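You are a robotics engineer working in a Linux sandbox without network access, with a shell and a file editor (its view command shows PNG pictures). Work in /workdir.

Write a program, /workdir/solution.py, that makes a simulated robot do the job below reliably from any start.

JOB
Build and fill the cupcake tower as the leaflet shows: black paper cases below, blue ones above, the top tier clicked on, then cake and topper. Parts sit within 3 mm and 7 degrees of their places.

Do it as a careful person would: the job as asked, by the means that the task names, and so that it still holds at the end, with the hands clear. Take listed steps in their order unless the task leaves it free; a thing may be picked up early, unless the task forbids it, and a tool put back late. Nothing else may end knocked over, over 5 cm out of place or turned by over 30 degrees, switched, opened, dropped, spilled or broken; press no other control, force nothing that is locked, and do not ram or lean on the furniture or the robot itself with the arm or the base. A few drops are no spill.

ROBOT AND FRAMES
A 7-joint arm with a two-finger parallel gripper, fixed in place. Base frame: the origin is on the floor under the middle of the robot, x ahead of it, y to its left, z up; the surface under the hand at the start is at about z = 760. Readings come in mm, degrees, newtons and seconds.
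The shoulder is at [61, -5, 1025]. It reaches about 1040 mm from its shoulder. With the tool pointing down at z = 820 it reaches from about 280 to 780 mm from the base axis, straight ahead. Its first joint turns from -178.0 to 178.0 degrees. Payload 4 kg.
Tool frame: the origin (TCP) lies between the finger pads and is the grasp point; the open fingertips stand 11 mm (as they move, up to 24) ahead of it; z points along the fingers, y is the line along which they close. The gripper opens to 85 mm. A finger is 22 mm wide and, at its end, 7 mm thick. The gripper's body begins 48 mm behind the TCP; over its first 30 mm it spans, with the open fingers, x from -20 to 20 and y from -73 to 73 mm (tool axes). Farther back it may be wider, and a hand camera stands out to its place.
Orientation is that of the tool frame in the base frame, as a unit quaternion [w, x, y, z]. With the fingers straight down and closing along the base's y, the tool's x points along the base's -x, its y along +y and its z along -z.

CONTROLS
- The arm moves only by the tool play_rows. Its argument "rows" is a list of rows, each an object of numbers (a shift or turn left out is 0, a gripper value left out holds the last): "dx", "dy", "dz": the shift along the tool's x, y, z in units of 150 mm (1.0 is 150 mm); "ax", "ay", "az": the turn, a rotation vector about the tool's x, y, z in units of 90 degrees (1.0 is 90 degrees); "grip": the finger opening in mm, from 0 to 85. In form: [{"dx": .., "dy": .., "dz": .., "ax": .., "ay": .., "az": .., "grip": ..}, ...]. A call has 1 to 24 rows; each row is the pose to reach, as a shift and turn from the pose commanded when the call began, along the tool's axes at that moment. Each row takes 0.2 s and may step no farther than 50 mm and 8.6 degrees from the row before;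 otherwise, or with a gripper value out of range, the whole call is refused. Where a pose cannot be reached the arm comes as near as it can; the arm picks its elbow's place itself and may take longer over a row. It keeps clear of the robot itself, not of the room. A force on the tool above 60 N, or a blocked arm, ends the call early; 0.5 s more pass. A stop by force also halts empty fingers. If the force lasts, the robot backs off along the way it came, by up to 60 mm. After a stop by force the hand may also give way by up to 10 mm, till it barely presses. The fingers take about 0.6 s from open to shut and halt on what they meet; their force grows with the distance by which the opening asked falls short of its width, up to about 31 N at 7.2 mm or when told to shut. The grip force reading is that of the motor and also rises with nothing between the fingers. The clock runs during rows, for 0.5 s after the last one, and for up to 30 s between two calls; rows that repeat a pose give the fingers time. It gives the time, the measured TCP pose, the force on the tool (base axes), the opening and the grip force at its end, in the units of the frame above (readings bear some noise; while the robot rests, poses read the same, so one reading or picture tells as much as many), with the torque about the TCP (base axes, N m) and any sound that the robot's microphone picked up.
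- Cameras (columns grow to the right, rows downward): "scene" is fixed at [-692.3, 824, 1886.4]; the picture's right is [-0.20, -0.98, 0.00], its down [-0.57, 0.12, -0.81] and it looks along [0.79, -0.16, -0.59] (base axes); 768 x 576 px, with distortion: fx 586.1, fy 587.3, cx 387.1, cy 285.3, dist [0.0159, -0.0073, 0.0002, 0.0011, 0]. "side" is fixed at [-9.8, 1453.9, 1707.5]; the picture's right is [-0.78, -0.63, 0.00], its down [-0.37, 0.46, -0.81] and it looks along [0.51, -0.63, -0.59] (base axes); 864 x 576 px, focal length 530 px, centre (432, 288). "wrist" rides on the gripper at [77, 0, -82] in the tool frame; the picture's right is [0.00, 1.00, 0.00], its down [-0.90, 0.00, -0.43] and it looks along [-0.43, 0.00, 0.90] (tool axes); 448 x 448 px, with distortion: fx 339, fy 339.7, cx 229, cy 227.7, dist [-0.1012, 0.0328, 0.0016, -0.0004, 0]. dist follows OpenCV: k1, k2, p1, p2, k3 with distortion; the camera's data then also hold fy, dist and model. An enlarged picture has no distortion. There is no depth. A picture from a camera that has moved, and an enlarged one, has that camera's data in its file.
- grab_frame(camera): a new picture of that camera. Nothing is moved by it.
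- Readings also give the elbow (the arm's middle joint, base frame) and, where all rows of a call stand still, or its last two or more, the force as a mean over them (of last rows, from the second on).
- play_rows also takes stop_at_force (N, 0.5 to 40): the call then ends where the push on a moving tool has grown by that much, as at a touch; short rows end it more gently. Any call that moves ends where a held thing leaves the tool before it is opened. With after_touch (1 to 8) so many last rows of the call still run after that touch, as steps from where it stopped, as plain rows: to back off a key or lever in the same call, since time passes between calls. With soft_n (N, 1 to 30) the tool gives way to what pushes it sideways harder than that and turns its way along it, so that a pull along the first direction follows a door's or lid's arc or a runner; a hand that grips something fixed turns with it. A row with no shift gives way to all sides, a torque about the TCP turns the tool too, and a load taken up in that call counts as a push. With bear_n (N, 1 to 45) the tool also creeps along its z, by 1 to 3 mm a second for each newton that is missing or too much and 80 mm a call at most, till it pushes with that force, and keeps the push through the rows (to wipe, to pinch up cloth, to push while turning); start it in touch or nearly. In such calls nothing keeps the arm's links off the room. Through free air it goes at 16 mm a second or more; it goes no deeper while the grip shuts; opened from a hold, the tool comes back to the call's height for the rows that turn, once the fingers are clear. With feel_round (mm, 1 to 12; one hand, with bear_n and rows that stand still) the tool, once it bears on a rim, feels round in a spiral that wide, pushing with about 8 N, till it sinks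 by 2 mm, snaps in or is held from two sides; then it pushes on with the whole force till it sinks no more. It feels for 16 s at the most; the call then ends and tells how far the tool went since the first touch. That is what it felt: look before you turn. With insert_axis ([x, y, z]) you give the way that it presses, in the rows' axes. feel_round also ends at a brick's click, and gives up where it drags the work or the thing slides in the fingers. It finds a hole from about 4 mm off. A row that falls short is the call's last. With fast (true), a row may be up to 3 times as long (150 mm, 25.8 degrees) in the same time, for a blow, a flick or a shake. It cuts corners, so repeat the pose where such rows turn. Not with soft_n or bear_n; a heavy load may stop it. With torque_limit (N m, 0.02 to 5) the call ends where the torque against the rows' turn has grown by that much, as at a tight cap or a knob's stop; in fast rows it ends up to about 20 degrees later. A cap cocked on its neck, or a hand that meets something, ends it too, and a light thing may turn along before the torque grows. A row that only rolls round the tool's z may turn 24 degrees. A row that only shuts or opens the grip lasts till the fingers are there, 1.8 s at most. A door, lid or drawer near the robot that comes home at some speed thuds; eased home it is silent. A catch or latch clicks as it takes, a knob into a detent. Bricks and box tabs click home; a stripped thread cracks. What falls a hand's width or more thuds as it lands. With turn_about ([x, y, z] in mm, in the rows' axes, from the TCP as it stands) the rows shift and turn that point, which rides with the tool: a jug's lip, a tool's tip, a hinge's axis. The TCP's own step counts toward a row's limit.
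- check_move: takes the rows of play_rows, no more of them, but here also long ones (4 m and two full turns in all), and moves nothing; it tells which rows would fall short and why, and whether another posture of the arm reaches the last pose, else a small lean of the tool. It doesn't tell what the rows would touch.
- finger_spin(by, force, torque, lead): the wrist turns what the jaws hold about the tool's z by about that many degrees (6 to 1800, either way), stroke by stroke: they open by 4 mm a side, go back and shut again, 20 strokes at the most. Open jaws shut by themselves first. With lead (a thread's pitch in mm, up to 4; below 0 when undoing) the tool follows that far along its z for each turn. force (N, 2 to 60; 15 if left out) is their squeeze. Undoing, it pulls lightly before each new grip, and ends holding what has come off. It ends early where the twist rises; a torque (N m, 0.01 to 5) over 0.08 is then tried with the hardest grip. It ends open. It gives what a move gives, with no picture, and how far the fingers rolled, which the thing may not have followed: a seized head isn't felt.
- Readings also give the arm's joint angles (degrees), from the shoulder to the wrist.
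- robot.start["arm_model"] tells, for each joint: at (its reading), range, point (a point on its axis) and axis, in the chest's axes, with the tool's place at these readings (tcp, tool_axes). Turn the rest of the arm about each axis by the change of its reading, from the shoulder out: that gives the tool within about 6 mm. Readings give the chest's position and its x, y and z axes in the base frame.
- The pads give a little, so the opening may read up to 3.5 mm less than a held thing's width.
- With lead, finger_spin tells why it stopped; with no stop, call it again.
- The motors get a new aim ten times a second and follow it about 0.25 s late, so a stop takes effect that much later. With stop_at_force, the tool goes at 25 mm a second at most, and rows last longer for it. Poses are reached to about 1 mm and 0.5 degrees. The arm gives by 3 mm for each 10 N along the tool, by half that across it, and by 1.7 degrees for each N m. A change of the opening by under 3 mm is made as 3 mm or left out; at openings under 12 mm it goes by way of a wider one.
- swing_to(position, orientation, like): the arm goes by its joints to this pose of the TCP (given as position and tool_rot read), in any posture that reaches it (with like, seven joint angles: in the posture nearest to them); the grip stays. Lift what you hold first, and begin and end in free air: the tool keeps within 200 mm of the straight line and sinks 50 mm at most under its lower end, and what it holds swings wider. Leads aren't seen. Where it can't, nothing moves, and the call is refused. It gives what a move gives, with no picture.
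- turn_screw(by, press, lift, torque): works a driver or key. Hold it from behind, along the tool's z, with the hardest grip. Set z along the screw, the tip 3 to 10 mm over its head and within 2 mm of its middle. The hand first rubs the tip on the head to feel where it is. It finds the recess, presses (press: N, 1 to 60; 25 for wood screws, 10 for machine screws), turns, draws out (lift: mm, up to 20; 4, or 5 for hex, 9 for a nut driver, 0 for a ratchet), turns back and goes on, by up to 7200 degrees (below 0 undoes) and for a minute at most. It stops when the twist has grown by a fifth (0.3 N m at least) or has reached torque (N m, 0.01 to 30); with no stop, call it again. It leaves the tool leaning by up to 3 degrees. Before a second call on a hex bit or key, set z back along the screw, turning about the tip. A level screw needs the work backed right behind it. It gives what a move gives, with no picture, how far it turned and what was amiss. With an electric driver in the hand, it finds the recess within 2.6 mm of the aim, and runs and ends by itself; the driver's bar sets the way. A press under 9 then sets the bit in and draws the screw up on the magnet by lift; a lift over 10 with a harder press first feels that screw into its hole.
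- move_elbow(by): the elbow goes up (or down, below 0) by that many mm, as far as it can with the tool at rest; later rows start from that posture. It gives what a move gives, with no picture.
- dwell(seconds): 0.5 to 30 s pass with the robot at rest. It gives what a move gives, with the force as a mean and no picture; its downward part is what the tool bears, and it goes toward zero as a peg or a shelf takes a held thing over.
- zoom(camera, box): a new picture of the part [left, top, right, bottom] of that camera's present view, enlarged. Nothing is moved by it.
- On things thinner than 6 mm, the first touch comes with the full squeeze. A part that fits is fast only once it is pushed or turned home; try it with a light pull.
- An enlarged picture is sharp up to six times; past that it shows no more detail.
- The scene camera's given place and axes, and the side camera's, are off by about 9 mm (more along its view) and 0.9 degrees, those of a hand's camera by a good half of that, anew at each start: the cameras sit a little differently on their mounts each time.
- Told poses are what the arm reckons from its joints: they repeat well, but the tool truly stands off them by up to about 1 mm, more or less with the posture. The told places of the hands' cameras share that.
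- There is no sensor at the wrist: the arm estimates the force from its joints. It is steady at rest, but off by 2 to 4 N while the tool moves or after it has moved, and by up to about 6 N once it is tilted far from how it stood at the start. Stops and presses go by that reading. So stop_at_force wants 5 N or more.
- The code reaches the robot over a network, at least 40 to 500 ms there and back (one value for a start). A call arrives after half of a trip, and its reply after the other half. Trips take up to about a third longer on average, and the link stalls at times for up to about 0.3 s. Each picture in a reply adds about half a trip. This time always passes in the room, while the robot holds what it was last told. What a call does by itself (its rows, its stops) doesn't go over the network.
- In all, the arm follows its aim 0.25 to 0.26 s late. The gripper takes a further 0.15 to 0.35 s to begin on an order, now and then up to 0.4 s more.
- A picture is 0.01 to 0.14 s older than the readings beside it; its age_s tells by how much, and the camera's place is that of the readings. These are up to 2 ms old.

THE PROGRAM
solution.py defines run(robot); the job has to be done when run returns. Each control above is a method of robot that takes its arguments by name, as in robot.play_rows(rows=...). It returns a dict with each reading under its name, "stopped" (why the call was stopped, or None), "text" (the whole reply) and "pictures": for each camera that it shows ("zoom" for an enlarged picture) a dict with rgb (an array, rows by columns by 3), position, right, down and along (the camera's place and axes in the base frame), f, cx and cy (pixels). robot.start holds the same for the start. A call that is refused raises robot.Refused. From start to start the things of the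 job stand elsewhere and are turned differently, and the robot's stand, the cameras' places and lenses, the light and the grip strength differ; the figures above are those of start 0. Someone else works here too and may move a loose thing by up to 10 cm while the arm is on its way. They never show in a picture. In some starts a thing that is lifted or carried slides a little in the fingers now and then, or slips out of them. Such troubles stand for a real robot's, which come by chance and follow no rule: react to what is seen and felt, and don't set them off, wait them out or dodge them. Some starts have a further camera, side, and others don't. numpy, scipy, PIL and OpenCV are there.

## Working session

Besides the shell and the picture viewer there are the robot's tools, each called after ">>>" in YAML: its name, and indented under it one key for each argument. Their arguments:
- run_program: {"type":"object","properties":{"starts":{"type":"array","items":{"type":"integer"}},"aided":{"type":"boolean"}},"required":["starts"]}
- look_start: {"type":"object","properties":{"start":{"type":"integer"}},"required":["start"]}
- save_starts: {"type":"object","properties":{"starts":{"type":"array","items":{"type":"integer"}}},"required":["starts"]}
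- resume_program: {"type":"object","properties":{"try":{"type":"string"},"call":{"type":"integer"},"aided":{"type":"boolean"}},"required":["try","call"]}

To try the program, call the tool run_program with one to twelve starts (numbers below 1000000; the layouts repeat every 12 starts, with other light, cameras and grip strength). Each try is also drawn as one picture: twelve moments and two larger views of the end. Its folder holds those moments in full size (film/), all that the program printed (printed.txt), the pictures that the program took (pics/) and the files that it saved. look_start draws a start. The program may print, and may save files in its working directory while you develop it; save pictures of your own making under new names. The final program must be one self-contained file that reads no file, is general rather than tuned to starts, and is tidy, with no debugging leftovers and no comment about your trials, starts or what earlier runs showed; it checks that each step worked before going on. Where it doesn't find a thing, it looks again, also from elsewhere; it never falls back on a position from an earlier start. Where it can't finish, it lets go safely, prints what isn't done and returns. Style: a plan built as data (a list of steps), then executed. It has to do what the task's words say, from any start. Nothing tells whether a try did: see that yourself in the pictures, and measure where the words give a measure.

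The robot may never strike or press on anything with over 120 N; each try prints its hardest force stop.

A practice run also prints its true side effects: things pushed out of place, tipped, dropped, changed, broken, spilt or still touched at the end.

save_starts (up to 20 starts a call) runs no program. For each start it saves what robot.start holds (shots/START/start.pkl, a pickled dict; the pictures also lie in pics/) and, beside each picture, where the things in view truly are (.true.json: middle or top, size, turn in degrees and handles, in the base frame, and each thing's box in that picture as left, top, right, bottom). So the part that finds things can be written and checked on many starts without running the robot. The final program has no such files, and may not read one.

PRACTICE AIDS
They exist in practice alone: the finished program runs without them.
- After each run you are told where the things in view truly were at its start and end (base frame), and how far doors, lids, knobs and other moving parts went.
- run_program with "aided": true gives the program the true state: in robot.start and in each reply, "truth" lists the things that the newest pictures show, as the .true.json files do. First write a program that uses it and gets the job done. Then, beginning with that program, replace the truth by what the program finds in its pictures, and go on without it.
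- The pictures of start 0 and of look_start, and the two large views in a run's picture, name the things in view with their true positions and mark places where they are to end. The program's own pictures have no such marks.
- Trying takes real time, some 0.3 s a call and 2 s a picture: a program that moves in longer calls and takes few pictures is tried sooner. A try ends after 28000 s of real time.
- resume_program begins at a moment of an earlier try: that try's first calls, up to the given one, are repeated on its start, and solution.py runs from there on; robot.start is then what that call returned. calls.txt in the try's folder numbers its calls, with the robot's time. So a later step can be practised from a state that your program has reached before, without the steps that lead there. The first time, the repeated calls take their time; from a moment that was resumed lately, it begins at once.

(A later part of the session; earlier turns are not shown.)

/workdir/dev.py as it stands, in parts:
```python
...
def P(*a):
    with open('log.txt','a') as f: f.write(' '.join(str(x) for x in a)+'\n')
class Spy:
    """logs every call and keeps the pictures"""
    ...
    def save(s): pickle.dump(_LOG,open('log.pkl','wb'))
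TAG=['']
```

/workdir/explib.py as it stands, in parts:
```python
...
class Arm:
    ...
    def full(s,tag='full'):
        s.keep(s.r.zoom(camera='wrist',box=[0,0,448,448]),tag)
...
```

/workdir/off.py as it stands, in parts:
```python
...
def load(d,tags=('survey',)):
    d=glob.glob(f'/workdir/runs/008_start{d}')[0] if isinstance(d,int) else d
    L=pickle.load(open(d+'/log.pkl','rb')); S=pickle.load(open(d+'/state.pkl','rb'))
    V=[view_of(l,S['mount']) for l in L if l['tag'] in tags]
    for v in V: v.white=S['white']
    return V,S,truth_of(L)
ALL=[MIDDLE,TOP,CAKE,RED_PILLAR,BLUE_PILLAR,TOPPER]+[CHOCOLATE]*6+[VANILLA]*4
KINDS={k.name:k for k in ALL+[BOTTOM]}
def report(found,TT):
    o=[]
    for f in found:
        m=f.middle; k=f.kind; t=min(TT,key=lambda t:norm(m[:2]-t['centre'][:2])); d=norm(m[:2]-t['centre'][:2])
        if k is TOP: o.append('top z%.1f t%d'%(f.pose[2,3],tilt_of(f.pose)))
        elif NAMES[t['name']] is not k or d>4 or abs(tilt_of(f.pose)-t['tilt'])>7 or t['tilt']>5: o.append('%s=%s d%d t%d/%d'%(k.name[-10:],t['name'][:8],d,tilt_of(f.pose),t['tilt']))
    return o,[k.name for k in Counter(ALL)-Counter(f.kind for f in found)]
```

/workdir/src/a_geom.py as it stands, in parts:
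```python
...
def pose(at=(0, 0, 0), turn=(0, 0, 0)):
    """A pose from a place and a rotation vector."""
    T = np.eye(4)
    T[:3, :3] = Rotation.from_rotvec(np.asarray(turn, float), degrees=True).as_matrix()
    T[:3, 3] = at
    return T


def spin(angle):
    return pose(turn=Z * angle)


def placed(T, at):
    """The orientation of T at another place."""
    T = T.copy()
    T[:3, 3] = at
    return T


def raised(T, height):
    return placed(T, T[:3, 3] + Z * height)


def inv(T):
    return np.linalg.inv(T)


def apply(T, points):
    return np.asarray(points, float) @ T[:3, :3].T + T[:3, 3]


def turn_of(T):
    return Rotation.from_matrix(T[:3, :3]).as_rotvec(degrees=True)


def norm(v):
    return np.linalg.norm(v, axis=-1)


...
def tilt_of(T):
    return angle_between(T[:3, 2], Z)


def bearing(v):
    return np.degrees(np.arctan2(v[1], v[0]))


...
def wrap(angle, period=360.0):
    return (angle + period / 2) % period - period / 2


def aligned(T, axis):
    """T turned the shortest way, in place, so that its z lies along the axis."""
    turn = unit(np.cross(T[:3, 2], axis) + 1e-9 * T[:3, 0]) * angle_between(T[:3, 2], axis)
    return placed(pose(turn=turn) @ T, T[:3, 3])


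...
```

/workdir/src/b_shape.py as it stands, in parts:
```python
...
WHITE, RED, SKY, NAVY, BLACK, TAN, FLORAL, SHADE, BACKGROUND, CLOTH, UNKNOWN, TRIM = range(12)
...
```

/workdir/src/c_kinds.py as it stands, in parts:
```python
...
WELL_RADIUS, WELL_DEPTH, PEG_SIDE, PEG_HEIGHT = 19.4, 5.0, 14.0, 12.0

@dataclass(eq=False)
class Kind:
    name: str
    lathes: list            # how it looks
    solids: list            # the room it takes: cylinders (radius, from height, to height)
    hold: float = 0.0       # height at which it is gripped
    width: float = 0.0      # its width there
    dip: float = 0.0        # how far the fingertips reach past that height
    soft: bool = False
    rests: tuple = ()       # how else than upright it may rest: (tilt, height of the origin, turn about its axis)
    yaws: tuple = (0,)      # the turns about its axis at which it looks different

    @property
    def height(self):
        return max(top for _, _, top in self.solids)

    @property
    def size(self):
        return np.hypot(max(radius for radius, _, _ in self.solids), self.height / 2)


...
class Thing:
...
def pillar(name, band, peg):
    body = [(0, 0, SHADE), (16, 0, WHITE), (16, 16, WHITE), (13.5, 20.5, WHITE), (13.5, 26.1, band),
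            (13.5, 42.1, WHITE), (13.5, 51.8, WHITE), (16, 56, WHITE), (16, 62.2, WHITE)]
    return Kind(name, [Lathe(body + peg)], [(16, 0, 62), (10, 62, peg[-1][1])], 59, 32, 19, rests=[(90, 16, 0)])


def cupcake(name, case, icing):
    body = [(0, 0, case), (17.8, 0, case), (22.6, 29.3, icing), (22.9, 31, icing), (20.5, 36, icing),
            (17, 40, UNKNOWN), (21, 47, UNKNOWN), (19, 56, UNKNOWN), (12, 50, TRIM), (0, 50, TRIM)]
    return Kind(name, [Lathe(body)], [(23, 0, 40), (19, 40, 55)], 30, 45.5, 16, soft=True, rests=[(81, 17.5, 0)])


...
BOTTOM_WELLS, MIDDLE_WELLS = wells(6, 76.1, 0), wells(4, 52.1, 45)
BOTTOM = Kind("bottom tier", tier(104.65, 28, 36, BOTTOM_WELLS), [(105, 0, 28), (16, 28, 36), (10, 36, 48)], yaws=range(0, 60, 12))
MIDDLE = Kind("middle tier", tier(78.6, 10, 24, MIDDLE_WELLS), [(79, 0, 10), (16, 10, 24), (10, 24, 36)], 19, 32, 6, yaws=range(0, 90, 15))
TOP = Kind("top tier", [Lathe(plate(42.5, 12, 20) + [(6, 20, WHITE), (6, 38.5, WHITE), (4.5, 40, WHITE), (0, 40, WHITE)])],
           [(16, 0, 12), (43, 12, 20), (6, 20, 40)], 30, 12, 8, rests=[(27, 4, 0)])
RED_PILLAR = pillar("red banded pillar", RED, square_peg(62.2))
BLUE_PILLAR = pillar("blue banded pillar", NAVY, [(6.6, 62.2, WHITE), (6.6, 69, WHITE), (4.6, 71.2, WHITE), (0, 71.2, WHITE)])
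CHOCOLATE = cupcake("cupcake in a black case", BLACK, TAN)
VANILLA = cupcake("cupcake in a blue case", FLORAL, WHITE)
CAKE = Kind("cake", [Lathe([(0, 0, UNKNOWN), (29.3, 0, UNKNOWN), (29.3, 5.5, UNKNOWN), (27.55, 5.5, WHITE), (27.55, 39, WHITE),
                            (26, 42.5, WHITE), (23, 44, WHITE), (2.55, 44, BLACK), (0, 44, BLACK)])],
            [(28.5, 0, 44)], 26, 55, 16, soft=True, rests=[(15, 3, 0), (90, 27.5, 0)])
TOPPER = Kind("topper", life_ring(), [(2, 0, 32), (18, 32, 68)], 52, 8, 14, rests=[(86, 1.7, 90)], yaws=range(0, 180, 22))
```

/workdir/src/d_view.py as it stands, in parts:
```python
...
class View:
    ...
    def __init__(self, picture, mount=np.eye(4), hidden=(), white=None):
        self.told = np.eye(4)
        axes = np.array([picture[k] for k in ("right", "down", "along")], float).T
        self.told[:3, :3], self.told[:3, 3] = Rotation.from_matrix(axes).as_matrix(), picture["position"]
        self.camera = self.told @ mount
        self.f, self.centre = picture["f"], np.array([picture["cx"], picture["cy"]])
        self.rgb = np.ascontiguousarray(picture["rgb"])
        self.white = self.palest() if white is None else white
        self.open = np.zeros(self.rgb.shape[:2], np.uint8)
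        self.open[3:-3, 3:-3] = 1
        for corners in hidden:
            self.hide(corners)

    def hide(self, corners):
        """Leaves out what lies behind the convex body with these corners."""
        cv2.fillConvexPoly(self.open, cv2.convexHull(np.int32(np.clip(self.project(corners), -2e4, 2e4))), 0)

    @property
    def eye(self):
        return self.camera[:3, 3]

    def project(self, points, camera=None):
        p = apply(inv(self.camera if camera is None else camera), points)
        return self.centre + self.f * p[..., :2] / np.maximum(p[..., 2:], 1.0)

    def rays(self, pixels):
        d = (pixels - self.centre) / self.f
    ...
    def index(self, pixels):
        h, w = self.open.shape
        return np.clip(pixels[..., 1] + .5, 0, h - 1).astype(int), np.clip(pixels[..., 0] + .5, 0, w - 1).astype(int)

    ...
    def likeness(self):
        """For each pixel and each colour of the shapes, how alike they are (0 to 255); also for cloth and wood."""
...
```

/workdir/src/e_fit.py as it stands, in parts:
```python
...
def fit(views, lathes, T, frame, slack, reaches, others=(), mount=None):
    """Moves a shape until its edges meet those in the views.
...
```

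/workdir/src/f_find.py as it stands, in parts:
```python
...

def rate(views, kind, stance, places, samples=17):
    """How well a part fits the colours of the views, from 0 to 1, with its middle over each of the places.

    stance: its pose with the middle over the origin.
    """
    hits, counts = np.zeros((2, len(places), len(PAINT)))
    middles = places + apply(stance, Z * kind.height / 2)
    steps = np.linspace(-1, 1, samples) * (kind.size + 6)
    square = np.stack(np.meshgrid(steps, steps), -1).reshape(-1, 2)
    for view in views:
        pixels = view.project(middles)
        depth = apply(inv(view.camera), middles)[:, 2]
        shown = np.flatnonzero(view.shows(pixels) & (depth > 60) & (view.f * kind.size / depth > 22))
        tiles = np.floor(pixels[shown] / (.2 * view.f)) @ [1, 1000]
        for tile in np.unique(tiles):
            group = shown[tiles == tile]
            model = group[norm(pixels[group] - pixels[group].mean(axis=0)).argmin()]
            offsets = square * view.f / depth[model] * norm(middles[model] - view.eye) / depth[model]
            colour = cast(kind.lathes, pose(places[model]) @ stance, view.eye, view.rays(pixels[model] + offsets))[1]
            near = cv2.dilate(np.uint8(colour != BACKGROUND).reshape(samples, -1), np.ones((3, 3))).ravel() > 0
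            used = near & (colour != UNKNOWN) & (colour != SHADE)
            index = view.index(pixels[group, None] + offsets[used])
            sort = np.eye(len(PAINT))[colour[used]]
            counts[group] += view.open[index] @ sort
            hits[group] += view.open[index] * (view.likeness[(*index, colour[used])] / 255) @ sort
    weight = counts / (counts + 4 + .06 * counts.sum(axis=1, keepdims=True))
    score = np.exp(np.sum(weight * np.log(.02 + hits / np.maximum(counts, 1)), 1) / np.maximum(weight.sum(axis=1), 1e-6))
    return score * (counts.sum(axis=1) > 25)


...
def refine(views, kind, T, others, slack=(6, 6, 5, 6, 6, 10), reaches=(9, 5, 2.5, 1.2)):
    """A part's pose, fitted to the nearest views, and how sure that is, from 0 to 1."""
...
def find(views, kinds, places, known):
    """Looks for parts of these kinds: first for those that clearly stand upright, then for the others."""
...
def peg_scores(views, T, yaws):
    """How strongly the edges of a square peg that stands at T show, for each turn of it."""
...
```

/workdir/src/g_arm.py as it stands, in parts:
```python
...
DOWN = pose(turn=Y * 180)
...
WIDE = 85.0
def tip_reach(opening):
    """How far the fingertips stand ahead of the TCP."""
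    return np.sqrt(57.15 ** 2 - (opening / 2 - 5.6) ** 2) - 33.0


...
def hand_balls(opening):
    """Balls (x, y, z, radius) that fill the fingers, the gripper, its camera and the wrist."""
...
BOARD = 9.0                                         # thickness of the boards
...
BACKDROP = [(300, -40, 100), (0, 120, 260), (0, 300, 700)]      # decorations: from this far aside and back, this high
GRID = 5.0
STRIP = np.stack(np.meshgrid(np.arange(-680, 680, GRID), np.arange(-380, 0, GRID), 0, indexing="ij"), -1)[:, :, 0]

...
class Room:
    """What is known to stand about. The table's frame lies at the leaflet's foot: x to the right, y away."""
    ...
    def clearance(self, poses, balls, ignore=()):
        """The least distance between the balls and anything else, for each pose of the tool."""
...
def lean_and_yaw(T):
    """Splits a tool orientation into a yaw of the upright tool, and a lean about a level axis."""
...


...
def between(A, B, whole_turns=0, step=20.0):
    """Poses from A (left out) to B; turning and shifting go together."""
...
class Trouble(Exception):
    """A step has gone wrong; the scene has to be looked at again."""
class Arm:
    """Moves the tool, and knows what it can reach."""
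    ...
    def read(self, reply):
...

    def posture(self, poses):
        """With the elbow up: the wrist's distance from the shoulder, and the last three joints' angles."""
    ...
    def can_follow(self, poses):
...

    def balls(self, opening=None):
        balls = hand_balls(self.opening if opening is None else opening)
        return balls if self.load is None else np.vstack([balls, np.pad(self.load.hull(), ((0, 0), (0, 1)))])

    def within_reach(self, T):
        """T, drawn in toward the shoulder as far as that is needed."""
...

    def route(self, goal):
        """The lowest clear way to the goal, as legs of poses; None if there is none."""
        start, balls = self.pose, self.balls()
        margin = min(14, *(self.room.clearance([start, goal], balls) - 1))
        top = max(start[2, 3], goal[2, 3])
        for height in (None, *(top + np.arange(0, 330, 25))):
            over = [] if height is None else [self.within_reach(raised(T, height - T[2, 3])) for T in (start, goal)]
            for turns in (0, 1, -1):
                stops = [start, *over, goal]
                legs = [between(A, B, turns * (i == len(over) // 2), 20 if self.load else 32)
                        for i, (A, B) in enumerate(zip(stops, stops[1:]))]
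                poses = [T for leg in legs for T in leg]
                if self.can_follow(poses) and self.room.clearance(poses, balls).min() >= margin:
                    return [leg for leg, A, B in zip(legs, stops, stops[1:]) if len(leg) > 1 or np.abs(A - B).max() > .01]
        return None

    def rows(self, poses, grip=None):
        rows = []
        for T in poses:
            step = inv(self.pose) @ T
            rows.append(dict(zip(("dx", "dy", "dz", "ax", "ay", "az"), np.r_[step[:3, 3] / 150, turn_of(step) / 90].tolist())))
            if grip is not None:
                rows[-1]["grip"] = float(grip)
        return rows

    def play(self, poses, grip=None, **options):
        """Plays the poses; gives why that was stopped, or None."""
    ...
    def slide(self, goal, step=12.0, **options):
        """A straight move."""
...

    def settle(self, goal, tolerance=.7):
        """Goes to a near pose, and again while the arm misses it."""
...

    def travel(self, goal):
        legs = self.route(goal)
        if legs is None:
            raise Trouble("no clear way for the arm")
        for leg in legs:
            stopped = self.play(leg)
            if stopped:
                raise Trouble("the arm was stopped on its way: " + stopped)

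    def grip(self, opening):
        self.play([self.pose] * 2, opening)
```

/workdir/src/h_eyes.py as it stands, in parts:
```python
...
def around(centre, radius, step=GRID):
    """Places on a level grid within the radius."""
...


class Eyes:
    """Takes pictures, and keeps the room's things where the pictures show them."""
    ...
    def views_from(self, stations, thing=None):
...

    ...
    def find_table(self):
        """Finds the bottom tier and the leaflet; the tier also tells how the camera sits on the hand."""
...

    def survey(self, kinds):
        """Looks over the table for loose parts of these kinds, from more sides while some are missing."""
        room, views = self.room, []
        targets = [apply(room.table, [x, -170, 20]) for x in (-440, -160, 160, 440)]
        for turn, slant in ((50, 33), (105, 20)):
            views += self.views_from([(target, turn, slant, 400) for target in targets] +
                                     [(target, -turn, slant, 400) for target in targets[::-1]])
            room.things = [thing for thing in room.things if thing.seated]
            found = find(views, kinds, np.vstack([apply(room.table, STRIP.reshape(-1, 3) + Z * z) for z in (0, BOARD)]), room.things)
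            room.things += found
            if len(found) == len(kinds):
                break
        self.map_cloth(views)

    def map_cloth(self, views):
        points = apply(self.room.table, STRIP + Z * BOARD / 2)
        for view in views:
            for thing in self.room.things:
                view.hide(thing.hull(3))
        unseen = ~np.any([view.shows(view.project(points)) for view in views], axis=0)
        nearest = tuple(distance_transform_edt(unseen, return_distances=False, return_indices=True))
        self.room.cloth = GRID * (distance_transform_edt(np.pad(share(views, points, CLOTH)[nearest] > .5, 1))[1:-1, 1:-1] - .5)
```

View /workdir/v/a.png

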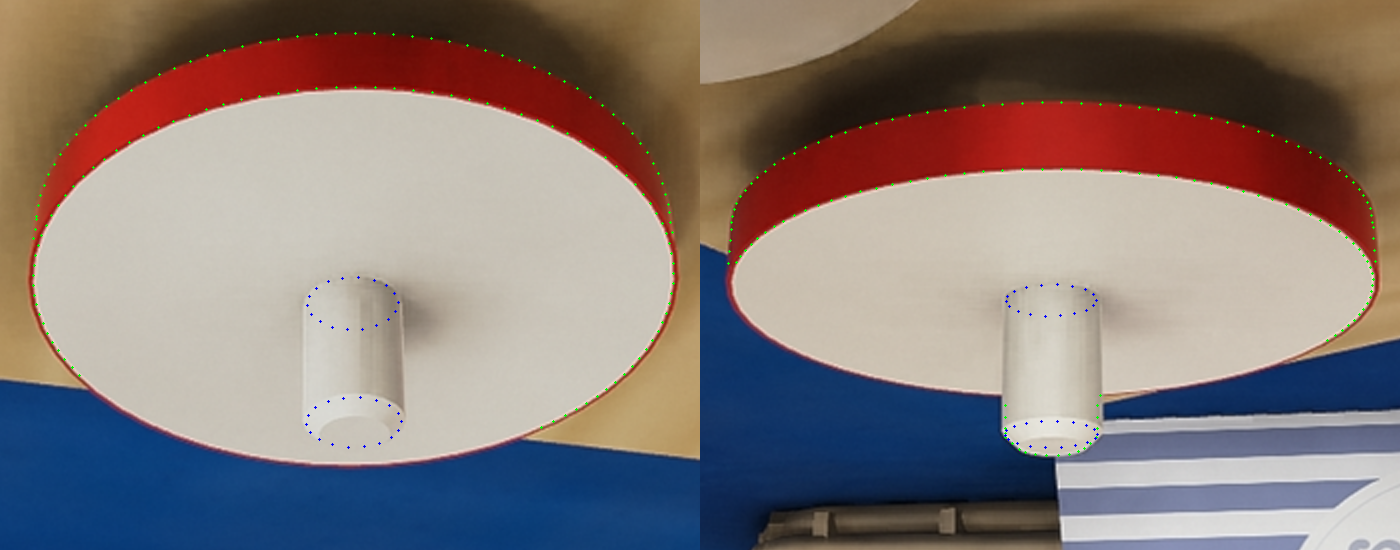

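```bash
cd /workdir
python3 - <<'EOF'
s=open('src/c_kinds.py').read()
i=s.index("@dataclass(eq=False)\nclass Kind"); j=s.index("    @property\n    def height")
s=s[:i]+'''@dataclass
class Hold:
    """Where the fingers take a part."""
    height: float
    width: float
    dip: float              # how far the fingertips reach past that height
    squeeze: float = 0.0    # the opening that is asked for; soft parts are held gently
    sides: tuple = None     # the turns about its axis from which it can be taken; None: any


@dataclass(eq=False)
class Kind:
    name: str
    lathes: list            # how it looks
    solids: list            # the room it takes: cylinders (radius, from height, to height)
    holds: tuple = ()
    rests: tuple = ()       # how else than upright it may rest: (tilt, height of the origin, turn about its axis)
    yaws: tuple = (0,)      # the turns about its axis at which it looks different

'''+s[j:]
s=s.replace("59, 32, 19, rests=[(90, 16, 0)])","[Hold(59, 32, 19)], [(90, 16, 0)])")
s=s.replace("30, 45.5, 16, soft=True, rests=[(81, 17.5, 0)])","[Hold(30, 45, 16, 36)], [(81, 17.5, 0)])")
s=s.replace("19, 32, 6, yaws=range(0, 90, 15))","\n              [Hold(19, 32, 6)], yaws=range(0, 90, 15))").replace("], \n","],\n")
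s=s.replace("[(6, 20, WHITE), (6, 38.5, WHITE), (4.5, 40, WHITE), (0, 40, WHITE)]","[(6.4, 20, WHITE), (6.4, 38, WHITE), (4.4, 40, WHITE), (0, 40, WHITE)]")
s=s.replace("(6, 20, 40)], 30, 12, 8, rests=[(27, 4, 0)])","(6.4, 20, 40)], [Hold(33, 13, 10)], [(25, 0, 0)])")
s=s.replace("26, 55, 16, soft=True, rests=[(15, 3, 0), (90, 27.5, 0)])","[Hold(26, 55, 16, 45)], [(14, 3, 0), (90, 27.5, 0)])")
s=s.replace("[(2, 0, 32), (18, 32, 68)], 52, 8, 14, rests=[(86, 1.7, 90)], yaws=range(0, 180, 22))","[(2, 0, 32), (18, 32, 68)],\n              [Hold(50, 8.4, 14, sides=(0, 180)), Hold(50, 36.4, 2.5, sides=(90, 270))], [(86, 1.7, 90)], range(0, 180, 22))")
open('src/c_kinds.py','w').write(s)

s=open('src/g_arm.py').read()
i=s.index("    def route"); j=s.index("    def rows")
s=s[:i]+'''    def route(self, goal):
        """The lowest clear way to the goal that passes over all loose things, as legs of poses; None if there is none."""
        start, balls = self.pose, self.balls()
        margin = min(14, *(self.room.clearance([start, goal], balls) - 1))
        safe = [T[2, 3] + max(self.room.level + CRUISE - np.min(apply(T, balls[:, :3])[:, 2] - balls[:, 3]), 0)
                for T in (start, goal)]
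        direct = norm(start[:2, 3] - goal[:2, 3]) < 30 or safe == [start[2, 3], goal[2, 3]]
        for height in [None] * int(direct) + list(max(safe) + np.arange(0, 330, 25)):
            over = [] if height is None else [self.within_reach(raised(T, height - T[2, 3])) for T in (start, goal)]
            for upright, turns in itertools.product((False, True)[:1 + len(over) // 2], (0, 1, -1)):
                stops = [start, *over[:1], *(self.within_reach(aligned(T, -Z)) for T in over if upright), *over[1:], goal]
                legs = [between(A, B, turns * (i == len(stops) // 2 - 1), 20 if self.load else 32)
                        for i, (A, B) in enumerate(zip(stops, stops[1:]))]
                poses = [T for leg in legs for T in leg]
                if self.can_follow(poses) and self.room.clearance(poses, balls).min() >= margin:
                    return [leg for leg, A, B in zip(legs, stops, stops[1:]) if len(leg) > 1 or np.abs(A - B).max() > .01]
        return None

'''+s[j:]
s=s.replace("GRID = 5.0\n","CRUISE = 90.0                                       # no loose part stands this high\nGRID = 5.0\n")
i=s.index("    def travel")
s=s[:i]+'''    def travel(self, goal):
        legs = self.route(goal)
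        if legs is None:
            raise Trouble("there is no clear way for the arm")
        for leg in legs:
            if abs(self.reply["joint angles"][2]) > 35 and len(leg) > 5:
                self.read(self.robot.move_elbow(by=200))
            stopped = self.play(leg)
            if stopped:
                raise Trouble("the arm was stopped on its way: " + stopped)

    def grip(self, opening):
        self.play([self.pose] * 4, opening)


'''
open('src/g_arm.py','w').write(s)
a=open('src/a_geom.py').read(); open('src/a_geom.py','w').write("import itertools\n"+a)
s=open('src/h_eyes.py').read()
i=s.index("    def survey"); j=s.index("    def map_cloth")
s=s[:i]+'''    def survey(self, kinds):
        """Looks over the table for loose parts of these kinds, from more sides while some are missing."""
        room, views = self.room, []
        room.things = [thing for thing in room.things if thing.seated]
        tiers = [thing for thing in room.things if thing.kind in (BOTTOM, MIDDLE)]
        places = np.vstack([apply(room.table, STRIP.reshape(-1, 3) + Z * z) for z in (0, BOARD)] +
                           [around(apply(tier.pose, Z * (top - 2)), radius) for tier in tiers
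                            for radius, _, top in tier.kind.solids[:1]])
        targets = [apply(room.table, [x, -170, 20]) for x in (-440, -160, 160, 440)]
        for turn, slant in ((50, 33), (105, 20)):
            views += self.views_from([(target, turn, slant, 400) for target in targets] +
                                     [(target, -turn, slant, 400) for target in targets[::-1]])
            for view, tier in itertools.product(views, tiers):
                view.likeness[view.covered(tier.hull()), BACKGROUND] = 255
            found = find(views, kinds, places, room.things)
            if len(found) == len(kinds):
                break
        room.things += found
        self.map_cloth(views)

'''+s[j:]
s=s.replace("view.hide(thing.hull(3))","view.open[view.covered(thing.hull(3))] = 0")
s=s.rstrip()+'''

    def measure(self, thing, views, slack, reaches=(6, 3, 1.5, 1)):
        """Fits a thing anew; tells whether it was there."""
        others = [other for other in self.room.things + self.arm.carried() if other is not thing]
        T, met = refine(views, thing.kind, thing.pose, others, slack, reaches)
        seen = met > .45 and rate(views, thing.kind, T, np.zeros((1, 3)), ring=False)[0] > .5
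        DEBUG('measure', thing.kind.name, T, thing.pose, met, rate(views, thing.kind, T, np.zeros((1, 3)), ring=False)[0])
        if seen:
            thing.pose = T
        return seen

    def measure_load(self):
        """Sees how the held part sits in the fingers; tells whether it is still there."""
        arm = self.arm
        held = arm.carried()[0]
        views = [self.view(held, 18)]
        frame = placed(arm.pose, apply(arm.pose, Z * 5))
        for slack, reaches in (([1.5, .4, 1.5, .7, 2.5, 0], (3, 1.5, 1)), ([5, .5, 6, 1, 12, 0], (12, 7, 4, 2, 1))):
            T, met, _ = fit(views, held.kind.lathes, held.pose, frame, slack, reaches)
            DEBUG('load', held.kind.name, inv(arm.pose) @ T, arm.load.pose, met, rate(views, held.kind, T, np.zeros((1, 3)), ring=False)[0])
            if met > .5:
                arm.load.pose = inv(arm.pose) @ T
                return views
        return None


'''
open('src/h_eyes.py','w').write(s)
s=open('src/d_view.py').read()
i=s.index("            self.hide(corners)"); j=s.index("    @property\n    def eye")
s=s[:i]+'''            self.open[self.covered(corners)] = 0

    def covered(self, corners):
        """The pixels on which the convex body with these corners lies."""
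        hull = cv2.convexHull(np.int32(np.clip(self.project(corners), -2e4, 2e4)))
        return cv2.fillConvexPoly(np.zeros(self.open.shape, np.uint8), hull, 1) > 0

'''+s[j:]
open('src/d_view.py','w').write(s)
s=open('src/f_find.py').read()
s=s.replace("def rate(views, kind, stance, places, samples=17):","def rate(views, kind, stance, places, ring=True, samples=17):")
s=s.replace("    stance: its pose with the middle over the origin.\n","    stance: its pose with the middle over the origin. ring: the table should show all round it.\n")
s=s.replace("np.ones((3, 3))).ravel() > 0","np.ones((1 + 2 * ring,) * 2)).ravel() > 0")
s=s.replace("tiles = np.floor(pixels[shown] / (.2 * view.f)) @ [1, 1000]","tiles = np.floor(pixels[shown] / (.2 * view.f)) @ [1, 1000]")
open('src/f_find.py','w').write(s)
s=open('src/g_arm.py').read()
s=s.replace("    def balls(self, opening=None):",'''    def carried(self):
        """The held part, if any, where it is now."""
        return [Thing(self.load.kind, self.pose @ self.load.pose)] if self.load else []

    def balls(self, opening=None):''')
open('src/g_arm.py','w').write(s)
EOF
cat > src/i_build.py <<'EOF'
# ---------------------------------------------------------------- the plan

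@dataclass
class Joint:
    depth: float        # how far the part sinks in
    turns: int          # in how many turns about its axis the part is right; 0: in any
    lean: float         # how far the hand may lean from the part's axis
    keyed: bool = False
    click: bool = False


WELL = Joint(WELL_DEPTH, 0, 35)
SQUARE = Joint(PEG_HEIGHT, 4, 20, keyed=True)
SNAP = Joint(9, 0, 0, click=True)
DOWEL = Joint(20, 0, 35)
HOLE = Joint(20, 2, 90)
TABLE = Joint(0, 0, 90)


@dataclass(eq=False)
class Step:
    """Puts a part of a kind on the part of an earlier step, at a seat in that part's frame."""
    kind: Kind
    on: "Step" = None
    seat: np.ndarray = None
    joint: Joint = None
    thing: Thing = None


def make_plan():
    """The leaflet's steps, in its order. The bottom tier stays where it stands."""
    bottom = Step(BOTTOM)
    red = Step(RED_PILLAR, bottom, Z * 36, SQUARE)
    lower = [Step(CHOCOLATE, bottom, well + Z * (28 - WELL_DEPTH), WELL) for well in BOTTOM_WELLS]
    middle = Step(MIDDLE, red, Z * 62, SQUARE)
    blue = Step(BLUE_PILLAR, middle, Z * 24, SQUARE)
    upper = [Step(VANILLA, middle, well + Z * (10 - WELL_DEPTH), WELL) for well in MIDDLE_WELLS]
    top = Step(TOP, blue, Z * 62, SNAP)
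    cake = Step(CAKE, top, Z * 20, DOWEL)
    topper = Step(TOPPER, cake, Z * 24, HOLE)
    return [bottom, red, *lower, middle, blue, *upper, top, cake, topper]


# ---------------------------------------------------------------- handling

HOVER = 75.0
PITCHES = (0, 10, 18, 26, 35, 45, 55, 65, 78, 90)


def backed(T, distance):
    """The tool drawn back along its fingers."""
    return T @ pose(-Z * distance)


def turned(T, angle):
    """T turned about the vertical through its origin."""
    return placed(spin(angle) @ T, T[:3, 3])


def all_turns(seat, joint):
    count = joint.turns or 24
    return [seat @ spin(360 * k / count) for k in range(count)]


def grasps(thing, most_lean):
    """The ways to take a thing: (hold, lean, the tool's pose in the thing's frame)."""
    up = thing.pose[2, :3]
    for hold in thing.kind.holds:
        for side in hold.sides or bearing(up) * (tilt_of(thing.pose) > 4) + np.arange(0, 360, 15):
            for pitch in sorted({sign * p for p in PITCHES if p <= most_lean for sign in (1, -1)}):
                for dip in {hold.dip, min(hold.dip, 6 if pitch else 99)}:
                    grasp = pose(Z * hold.height, Z * side) @ pose(turn=Y * pitch) @ backed(DOWN, tip_reach(hold.width) - dip)
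                    if (up @ grasp[:3, :3])[2] < -.5:
                        yield hold, abs(pitch) + 8 * (dip < hold.dip), grasp


class Builder:
    """Carries out the steps of a plan."""

    def __init__(self, robot, plan):
        self.robot, self.plan, self.room = robot, plan, Room()
        self.arm = Arm(robot, self.room)
        self.eyes = Eyes(robot, self.arm, self.room)
        self.hold = None

    def loose(self, kind):
        return [thing for thing in self.room.things if thing.kind is kind and not thing.seated]

    def survey(self):
        self.eyes.survey([step.kind for step in self.plan if step.thing is None])

    def seat_of(self, step):
        """Where the step's part goes. Round parts pass on the turn of the bottom tier."""
        base = step.on.thing
        at = apply(aligned(base.pose, Z) if tilt_of(base.pose) > 3 else base.pose, step.seat)
        if step.joint.keyed:
            return placed(aligned(base.pose, Z), at)
        return placed(self.plan[0].thing.pose, at)

    def merit(self, poses, opening, ignore=(), back=HOVER):
        """How well the open hand can come to each pose and go again; minus infinity where it can't."""
        poses, merit = np.asarray(poses), np.full(len(poses), -np.inf)
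        ease = np.minimum(self.arm.ease(poses), self.arm.ease(backed(poses, back)))
        able = ease > 0
        if able.any():
            balls = hand_balls(opening)
            gap = np.min([self.room.clearance(backed(poses[able], d), balls, ignore) for d in (0, 22, 45)], axis=0)
            merit[able] = np.where(gap > .8, 1.5 * np.minimum(gap, 9) + .4 * np.minimum(ease[able], 22), -np.inf)
        return merit

    def choose_grasp(self, thing, seats, most_lean):
        """The best way to take the thing that also lets it be put on one of the seats: (merit, hold, grasp)."""
        ways = list(grasps(thing, most_lean))
        rated = []
        for hold in thing.kind.holds:
            own = [way for way in ways if way[0] is hold]
            if own:
                poses = thing.pose @ np.array([grasp for *_, grasp in own])
                turn = [abs(wrap(lean_and_yaw(T)[1] - lean_and_yaw(self.arm.pose)[1])) for T in poses]
                merit = self.merit(poses, hold.width + 20, [thing] * (thing.kind is TOPPER))
                rated += [(m - .35 * lean - .01 * t, hold, grasp) for m, t, (_, lean, grasp) in zip(merit, turn, own) if m > -np.inf]
        best = (-np.inf, None, None)
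        for merit, hold, grasp in sorted(rated, key=lambda entry: -entry[0])[:40]:
            total = merit + self.merit(np.array(seats) @ grasp, hold.width + 12, [thing]).max()
            if total > best[0]:
                best = (total, hold, grasp)
        return best

    def pick(self, thing, seats, most_lean):
        """Looks at the thing from close by, and takes it."""
        arm, kind = self.arm, thing.kind
        for _ in range(4):
            _, self.hold, grasp = self.choose_grasp(thing, seats, most_lean)
            if grasp is None:
                raise Trouble(f"the {kind.name} can't be reached")
            hover = backed(thing.pose @ grasp, HOVER)
            arm.travel(hover)
            arm.grip(min(self.hold.width + 20, WIDE))
            self.locate(thing)
            change = inv(hover) @ backed(thing.pose @ grasp, HOVER)
            if norm(change[:3, 3]) < 9 and self.merit([thing.pose @ grasp], arm.opening, [thing])[0] > -np.inf:
                break
        else:
            raise Trouble(f"the {kind.name} doesn't keep its place")
        goal = thing.pose @ grasp
        arm.slide(backed(goal, 45))
        if arm.slide(goal, stop_at_force=8) and norm(arm.pose[:3, 3] - goal[:3, 3]) > 3:
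            arm.slide(backed(goal, HOVER))
            raise Trouble(f"the fingers met something on their way to the {kind.name}")
        arm.settle(goal)
        arm.grip(self.hold.squeeze)
        held = inv(arm.pose) @ thing.pose
        arm.load = Thing(kind, pose(-Y * apply(held, Z * self.hold.height)[1]) @ held)
        self.room.things.remove(thing)
        self.check_grip()
        stopped = arm.slide(raised(arm.pose, 28), step=7)
        if stopped:
            raise Trouble(f"the {kind.name} didn't come up: {stopped}")

    def check_grip(self):
        arm, hold = self.arm, self.hold
        if arm.reply["grip_force"] < .6 if hold.squeeze else abs(arm.opening - hold.width) > 6.5:
            raise Trouble(f"the {arm.load.kind.name} isn't in the fingers")

    def locate(self, thing):
        """Measures a loose thing from where the hand hovers."""
        upright = tilt_of(thing.pose) < 10 and thing.kind is not TOPPER
        if upright:
            height = thing.pose[2, 3] - self.room.level
            support = min((0, BOARD), key=lambda level: abs(height - level)) if height < BOARD + 5 else height
            thing.pose = raised(aligned(thing.pose, Z), support - height)
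        slack = (4, 4, .7, 1, 1, 5) if upright else (4, 4, 2, 4, 4, 5)
        views = [self.eyes.view(thing)]
        if not self.eyes.measure(thing, views, slack):
            raise Trouble(f"the {thing.kind.name} is no longer where it was")

    def hover_over(self, seats, joint):
        """Carries the held part over the best of the seats; gives that seat."""
        arm = self.arm
        for _ in range(3):
            goals = np.array(seats) @ inv(arm.load.pose)
            turn = np.array([abs(wrap(lean_and_yaw(T)[1] - lean_and_yaw(arm.pose)[1])) for T in goals])
            merit = self.merit(goals, self.hold.width + 12) - .01 * turn
            best = next((i for i in np.argsort(-merit)[:8] if merit[i] > -np.inf and
                         arm.route(raised(goals[i], joint.depth + 25)) is not None), None)
            if best is None:
                raise Trouble(f"the {arm.load.kind.name} can't be brought to its place")
            before = arm.load.pose
            arm.travel(raised(goals[best], joint.depth + 25))
            self.check_grip()
            TAG[0] = 'load'
            views = self.eyes.measure_load()
            if views is None:
                raise Trouble(f"the {arm.load.kind.name} can't be made out in the fingers")
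            if norm(turn_of(inv(before) @ arm.load.pose)) < 5:
                break
        if arm.load.kind is RED_PILLAR:
            yaws = np.arange(0, 90, 1.5)
            scores = peg_scores(views, arm.pose @ arm.load.pose @ pose(Z * 62.2), yaws)
            yaw = wrap(yaws[gaussian_filter1d(scores, 2, mode="wrap").argmax()], 90)
            P('peg yaw', yaw)
            arm.load.pose = arm.load.pose @ spin(yaw)
        return seats[best]

    def release(self, pose_now):
        """Lets go of the held part and draws back; gives it as a thing in the room."""
        arm = self.arm
        thing, start = Thing(arm.load.kind, pose_now), arm.pose
        arm.grip(min(self.hold.width + 12, WIDE))
        arm.load = None
        self.room.things.append(thing)
        arm.slide(backed(start, HOVER))
        return thing

    def insert(self, seat, joint):
        """Lowers the held part into its joint; gives how far it stays short of home."""
        arm = self.arm
        goal = seat @ inv(arm.load.pose)
        arm.slide(raised(goal, joint.depth + 3))
        arm.settle(raised(goal, joint.depth + 3))
        arm.slide(raised(goal, -1), stop_at_force=6)

        def short():
            return (arm.pose @ arm.load.pose)[2, 3] - seat[2, 3]

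        P('short', short())
        down = (arm.pose[:3, :3].T @ -Z).tolist()
        if joint.keyed and short() > 3:
            way = np.sign(arm.ease([turned(goal, 80)]) - arm.ease([turned(goal, -80)]) + 1e-3)[0]
            for _ in range(13):
                centre = pose((arm.pose @ arm.load.pose)[:3, 3])
                twists = (0, 0, 0) if short() < joint.depth - 3 else (2, 4, 6, 8, 8)
                arm.play([centre @ spin(way * a) @ inv(centre) @ arm.pose for a in twists], bear_n=5, insert_axis=down)
                P('twist', short(), arm.reply['ft_torque'])
                if short() < 1.5:
                    break
        if joint.click:
            for force in (12, 20, 30):
                arm.play([arm.pose] * 6, bear_n=force)
                P('press', force, short())
                if "click" in arm.reply["text"]:
                    break
        return short()

    def do(self, step):
        if step.on is None:
            step.thing = self.eyes.find_table()
            self.room.things = [step.thing]
            TAG[0] = 'survey'
            self.survey()
            return
        seats = all_turns(self.seat_of(step), step.joint)
        if not self.loose(step.kind):
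            raise Trouble(f"no {step.kind.name} is to be seen")
        thing = min(self.loose(step.kind), key=lambda thing: norm(thing.middle - seats[0][:3, 3]))
        TAG[0] = 'hover'
        self.pick(thing, seats, step.joint.lean)
        seat = self.hover_over(seats, step.joint)
        TAG[0] = 'base'
        views = [self.eyes.view()]
        gauge = step.on.thing if step.on.kind not in (RED_PILLAR, BLUE_PILLAR) else step.on.on.thing
        self.eyes.measure(Thing(gauge.kind, gauge.pose) if 0 else gauge, views, (2, 2, .5, .3, .3, 2), (3, 1.5, 1))
        seat = min(all_turns(self.seat_of(step), step.joint), key=lambda T: norm(turn_of(inv(T) @ self.arm.pose @ self.arm.load.pose)))
        self.insert(seat, step.joint)
        thing = self.release(self.arm.pose @ self.arm.load.pose)
        TAG[0] = 'after'
        thing.pose = seat
        self.eyes.measure(thing, [self.eyes.view(thing)], (2, 2, 2, 2, 2, 4), (4, 2, 1))
        thing.seated, step.thing = True, thing


EOF
cat >> dev.py <<'EOF'
def sh(T): return f'{T[:3,3].round(1)} y{bearing(T[:3,0]):.1f} t{tilt_of(T):.1f}'
def DEBUG(what,name,T,T0,met,rt):
    D=inv(T0)@T; P(what,name[-12:],sh(T),'d',(T[:3,3]-T0[:3,3]).round(1),turn_of(T@inv(T0)).round(1),'met %.2f rate %.2f'%(met,rt))
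def dump(b): pickle.dump(dict(mount=b.eyes.mount,white=b.eyes.white,table=b.room.table,cloth=b.room.cloth,things=[(t.kind.name,t.pose) for t in b.room.things]),open('state.pkl','wb'))
EOF
cat > exp5.py <<'EOF'
def run(robot):
    robot=Spy(robot); plan=make_plan(); b=Builder(robot,plan)
    try:
        for i,step in enumerate(plan):
            if i in (4,5,6,7,11,12): continue
            P('=== step',i,step.kind.name); b.do(step)
            if i==0: dump(b)
    except Trouble as e: P('TROUBLE',e); print('TROUBLE',e)
    finally: robot.save()
EOF
cat > fake.py <<'EOF'
# offline planning test: a robot that follows rows exactly, eyes that always agree
from off import *
import off
exec(open('/workdir/dev.py').read(),vars(off)); off.P=lambda *a:None
class Fake:
    def __init__(s,start): s.start=start; s.n=0; s.rows=0; s.state=dict(start); s.arm=None
    def play_rows(s,rows,**kw):
        s.n+=1; s.rows+=len(rows); r=rows[-1]; a=s.arm
        Ts=[a.pose@pose(np.array([r['dx'],r['dy'],r['dz']])*150,np.array([r['ax'],r['ay'],r['az']])*90) for r in rows]
        for A,B in zip([a.pose]+Ts,Ts): assert norm(A[:3,3]-B[:3,3])<50 and norm(turn_of(inv(A)@B))<8.6,(norm(turn_of(inv(A)@B)))
        sp,tw,be,ro=a.posture([a.pose]+Ts); ro=np.unwrap(ro,period=360); ro-=360*np.round((ro[0]-s.state['joint angles'][6])/360)
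        x,y,z,w=Rotation.from_matrix(Ts[-1][:3,:3]).as_quat(); o=r.get('grip',s.state['opening'])
        if 'grip' in r and s.b.hold and o<s.b.hold.width: o=s.b.hold.width
        s.state=dict(position=Ts[-1][:3,3].tolist(),tool_rot=[w,x,y,z],opening=o,grip_force=5,stopped=None,text='click',**{'joint angles':[0,0,0,0,tw[-1],be[-1],ro[-1]]}); return s.state
    def __getattr__(s,k): return lambda **kw:s.state
def setup(st):
    S=pickle.load(open(f'runs/008_start{st}/found.pkl','rb')); start=pickle.load(open(f'shots/{st%12}/start.pkl','rb'))
    f=Fake(start); plan=make_plan(); b=Builder(f,plan); f.arm=b.arm; f.b=b
    b.room.table,b.room.cloth,b.room.level=S['table'],S['cloth'],S['table'][2,3]
    b.room.things=[Thing(KINDS[n],T) for n,T in S['things']]; plan[0].thing=b.room.things[0]; plan[0].thing.seated=True
    b.eyes.view=lambda *a,**k:None; b.eyes.measure=lambda *a,**k:True; b.eyes.measure_load=lambda *a:[]
    return f,plan,b
if __name__=='__main__':
  for st in map(int,sys.argv[1:]):
    f,plan,b=setup(st); t0=time.time(); o=[]
    cg=b.choose_grasp; last=[0]
    def spy(*a):
        r=cg(*a); last[0]='-' if r[2] is None else '%d/%d'%(180-tilt_of(r[2]),r[0]); return r
    b.choose_grasp=spy
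    for step in plan[1:]:
        try: b.do(step); o.append(last[0])
        except Trouble as e:
            o.append(str(e)); b.arm.load=None; t=Thing(step.kind,b.seat_of(step),True); step.thing=t; b.room.things.append(t)
            for l in b.loose(step.kind):
                if tilt_of(l.pose)>15: b.room.things.remove(l); break
    print(st,f.n,f.rows,'%.0fs'%(time.time()-t0),' '.join(o),flush=True)
EOF
cat > o4.py <<'EOF'
from off import *
for st in map(int,sys.argv[1:]):
    V,S,TT=load(st); t0=time.time(); V=V[:8]
    pl=np.vstack([apply(S['table'],STRIP.reshape(-1,3)+Z*h) for h in (0,9)]); B=Thing(BOTTOM,S['things'][0][1])
    found=find(V,ALL,pl,[B])
    print(st,'%.0fs'%(time.time()-t0),*report(found,TT),flush=True)
    e=Eyes.__new__(Eyes); e.room=Room(760,S['table'],None,[B]+found); e.map_cloth(V); S['cloth']=e.room.cloth; S['things']=[(t.kind.name,t.pose) for t in [B]+found]
    pickle.dump(S,open(f'runs/008_start{st}/found.pkl','wb'))
EOF
export OMP_NUM_THREADS=1 OPENBLAS_NUM_THREADS=1; (python3 o4.py 24 25 26 27 28 29 > v/1.txt &  python3 o4.py 30 31 32 33 34 35 > v/2.txt; wait); grep -c '\[\]$' v/1.txt v/2.txt; python3 fake.py 24 27
```

```text
v/1.txt:6
v/2.txt:6
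24 219 1145 11s 0/44 0/44 10/40 0/44 0/44 18/36 0/42 0/38 0/44 0/44 0/44 17/37 10/41 0/33 0/41 10/40
27 201 1077 10s 0/44 0/44 0/44 0/44 0/44 18/37 the cupcake in a black case can't be reached 0/38 0/44 0/44 0/44 10/40 10/41 0/35 10/38 0/39
```

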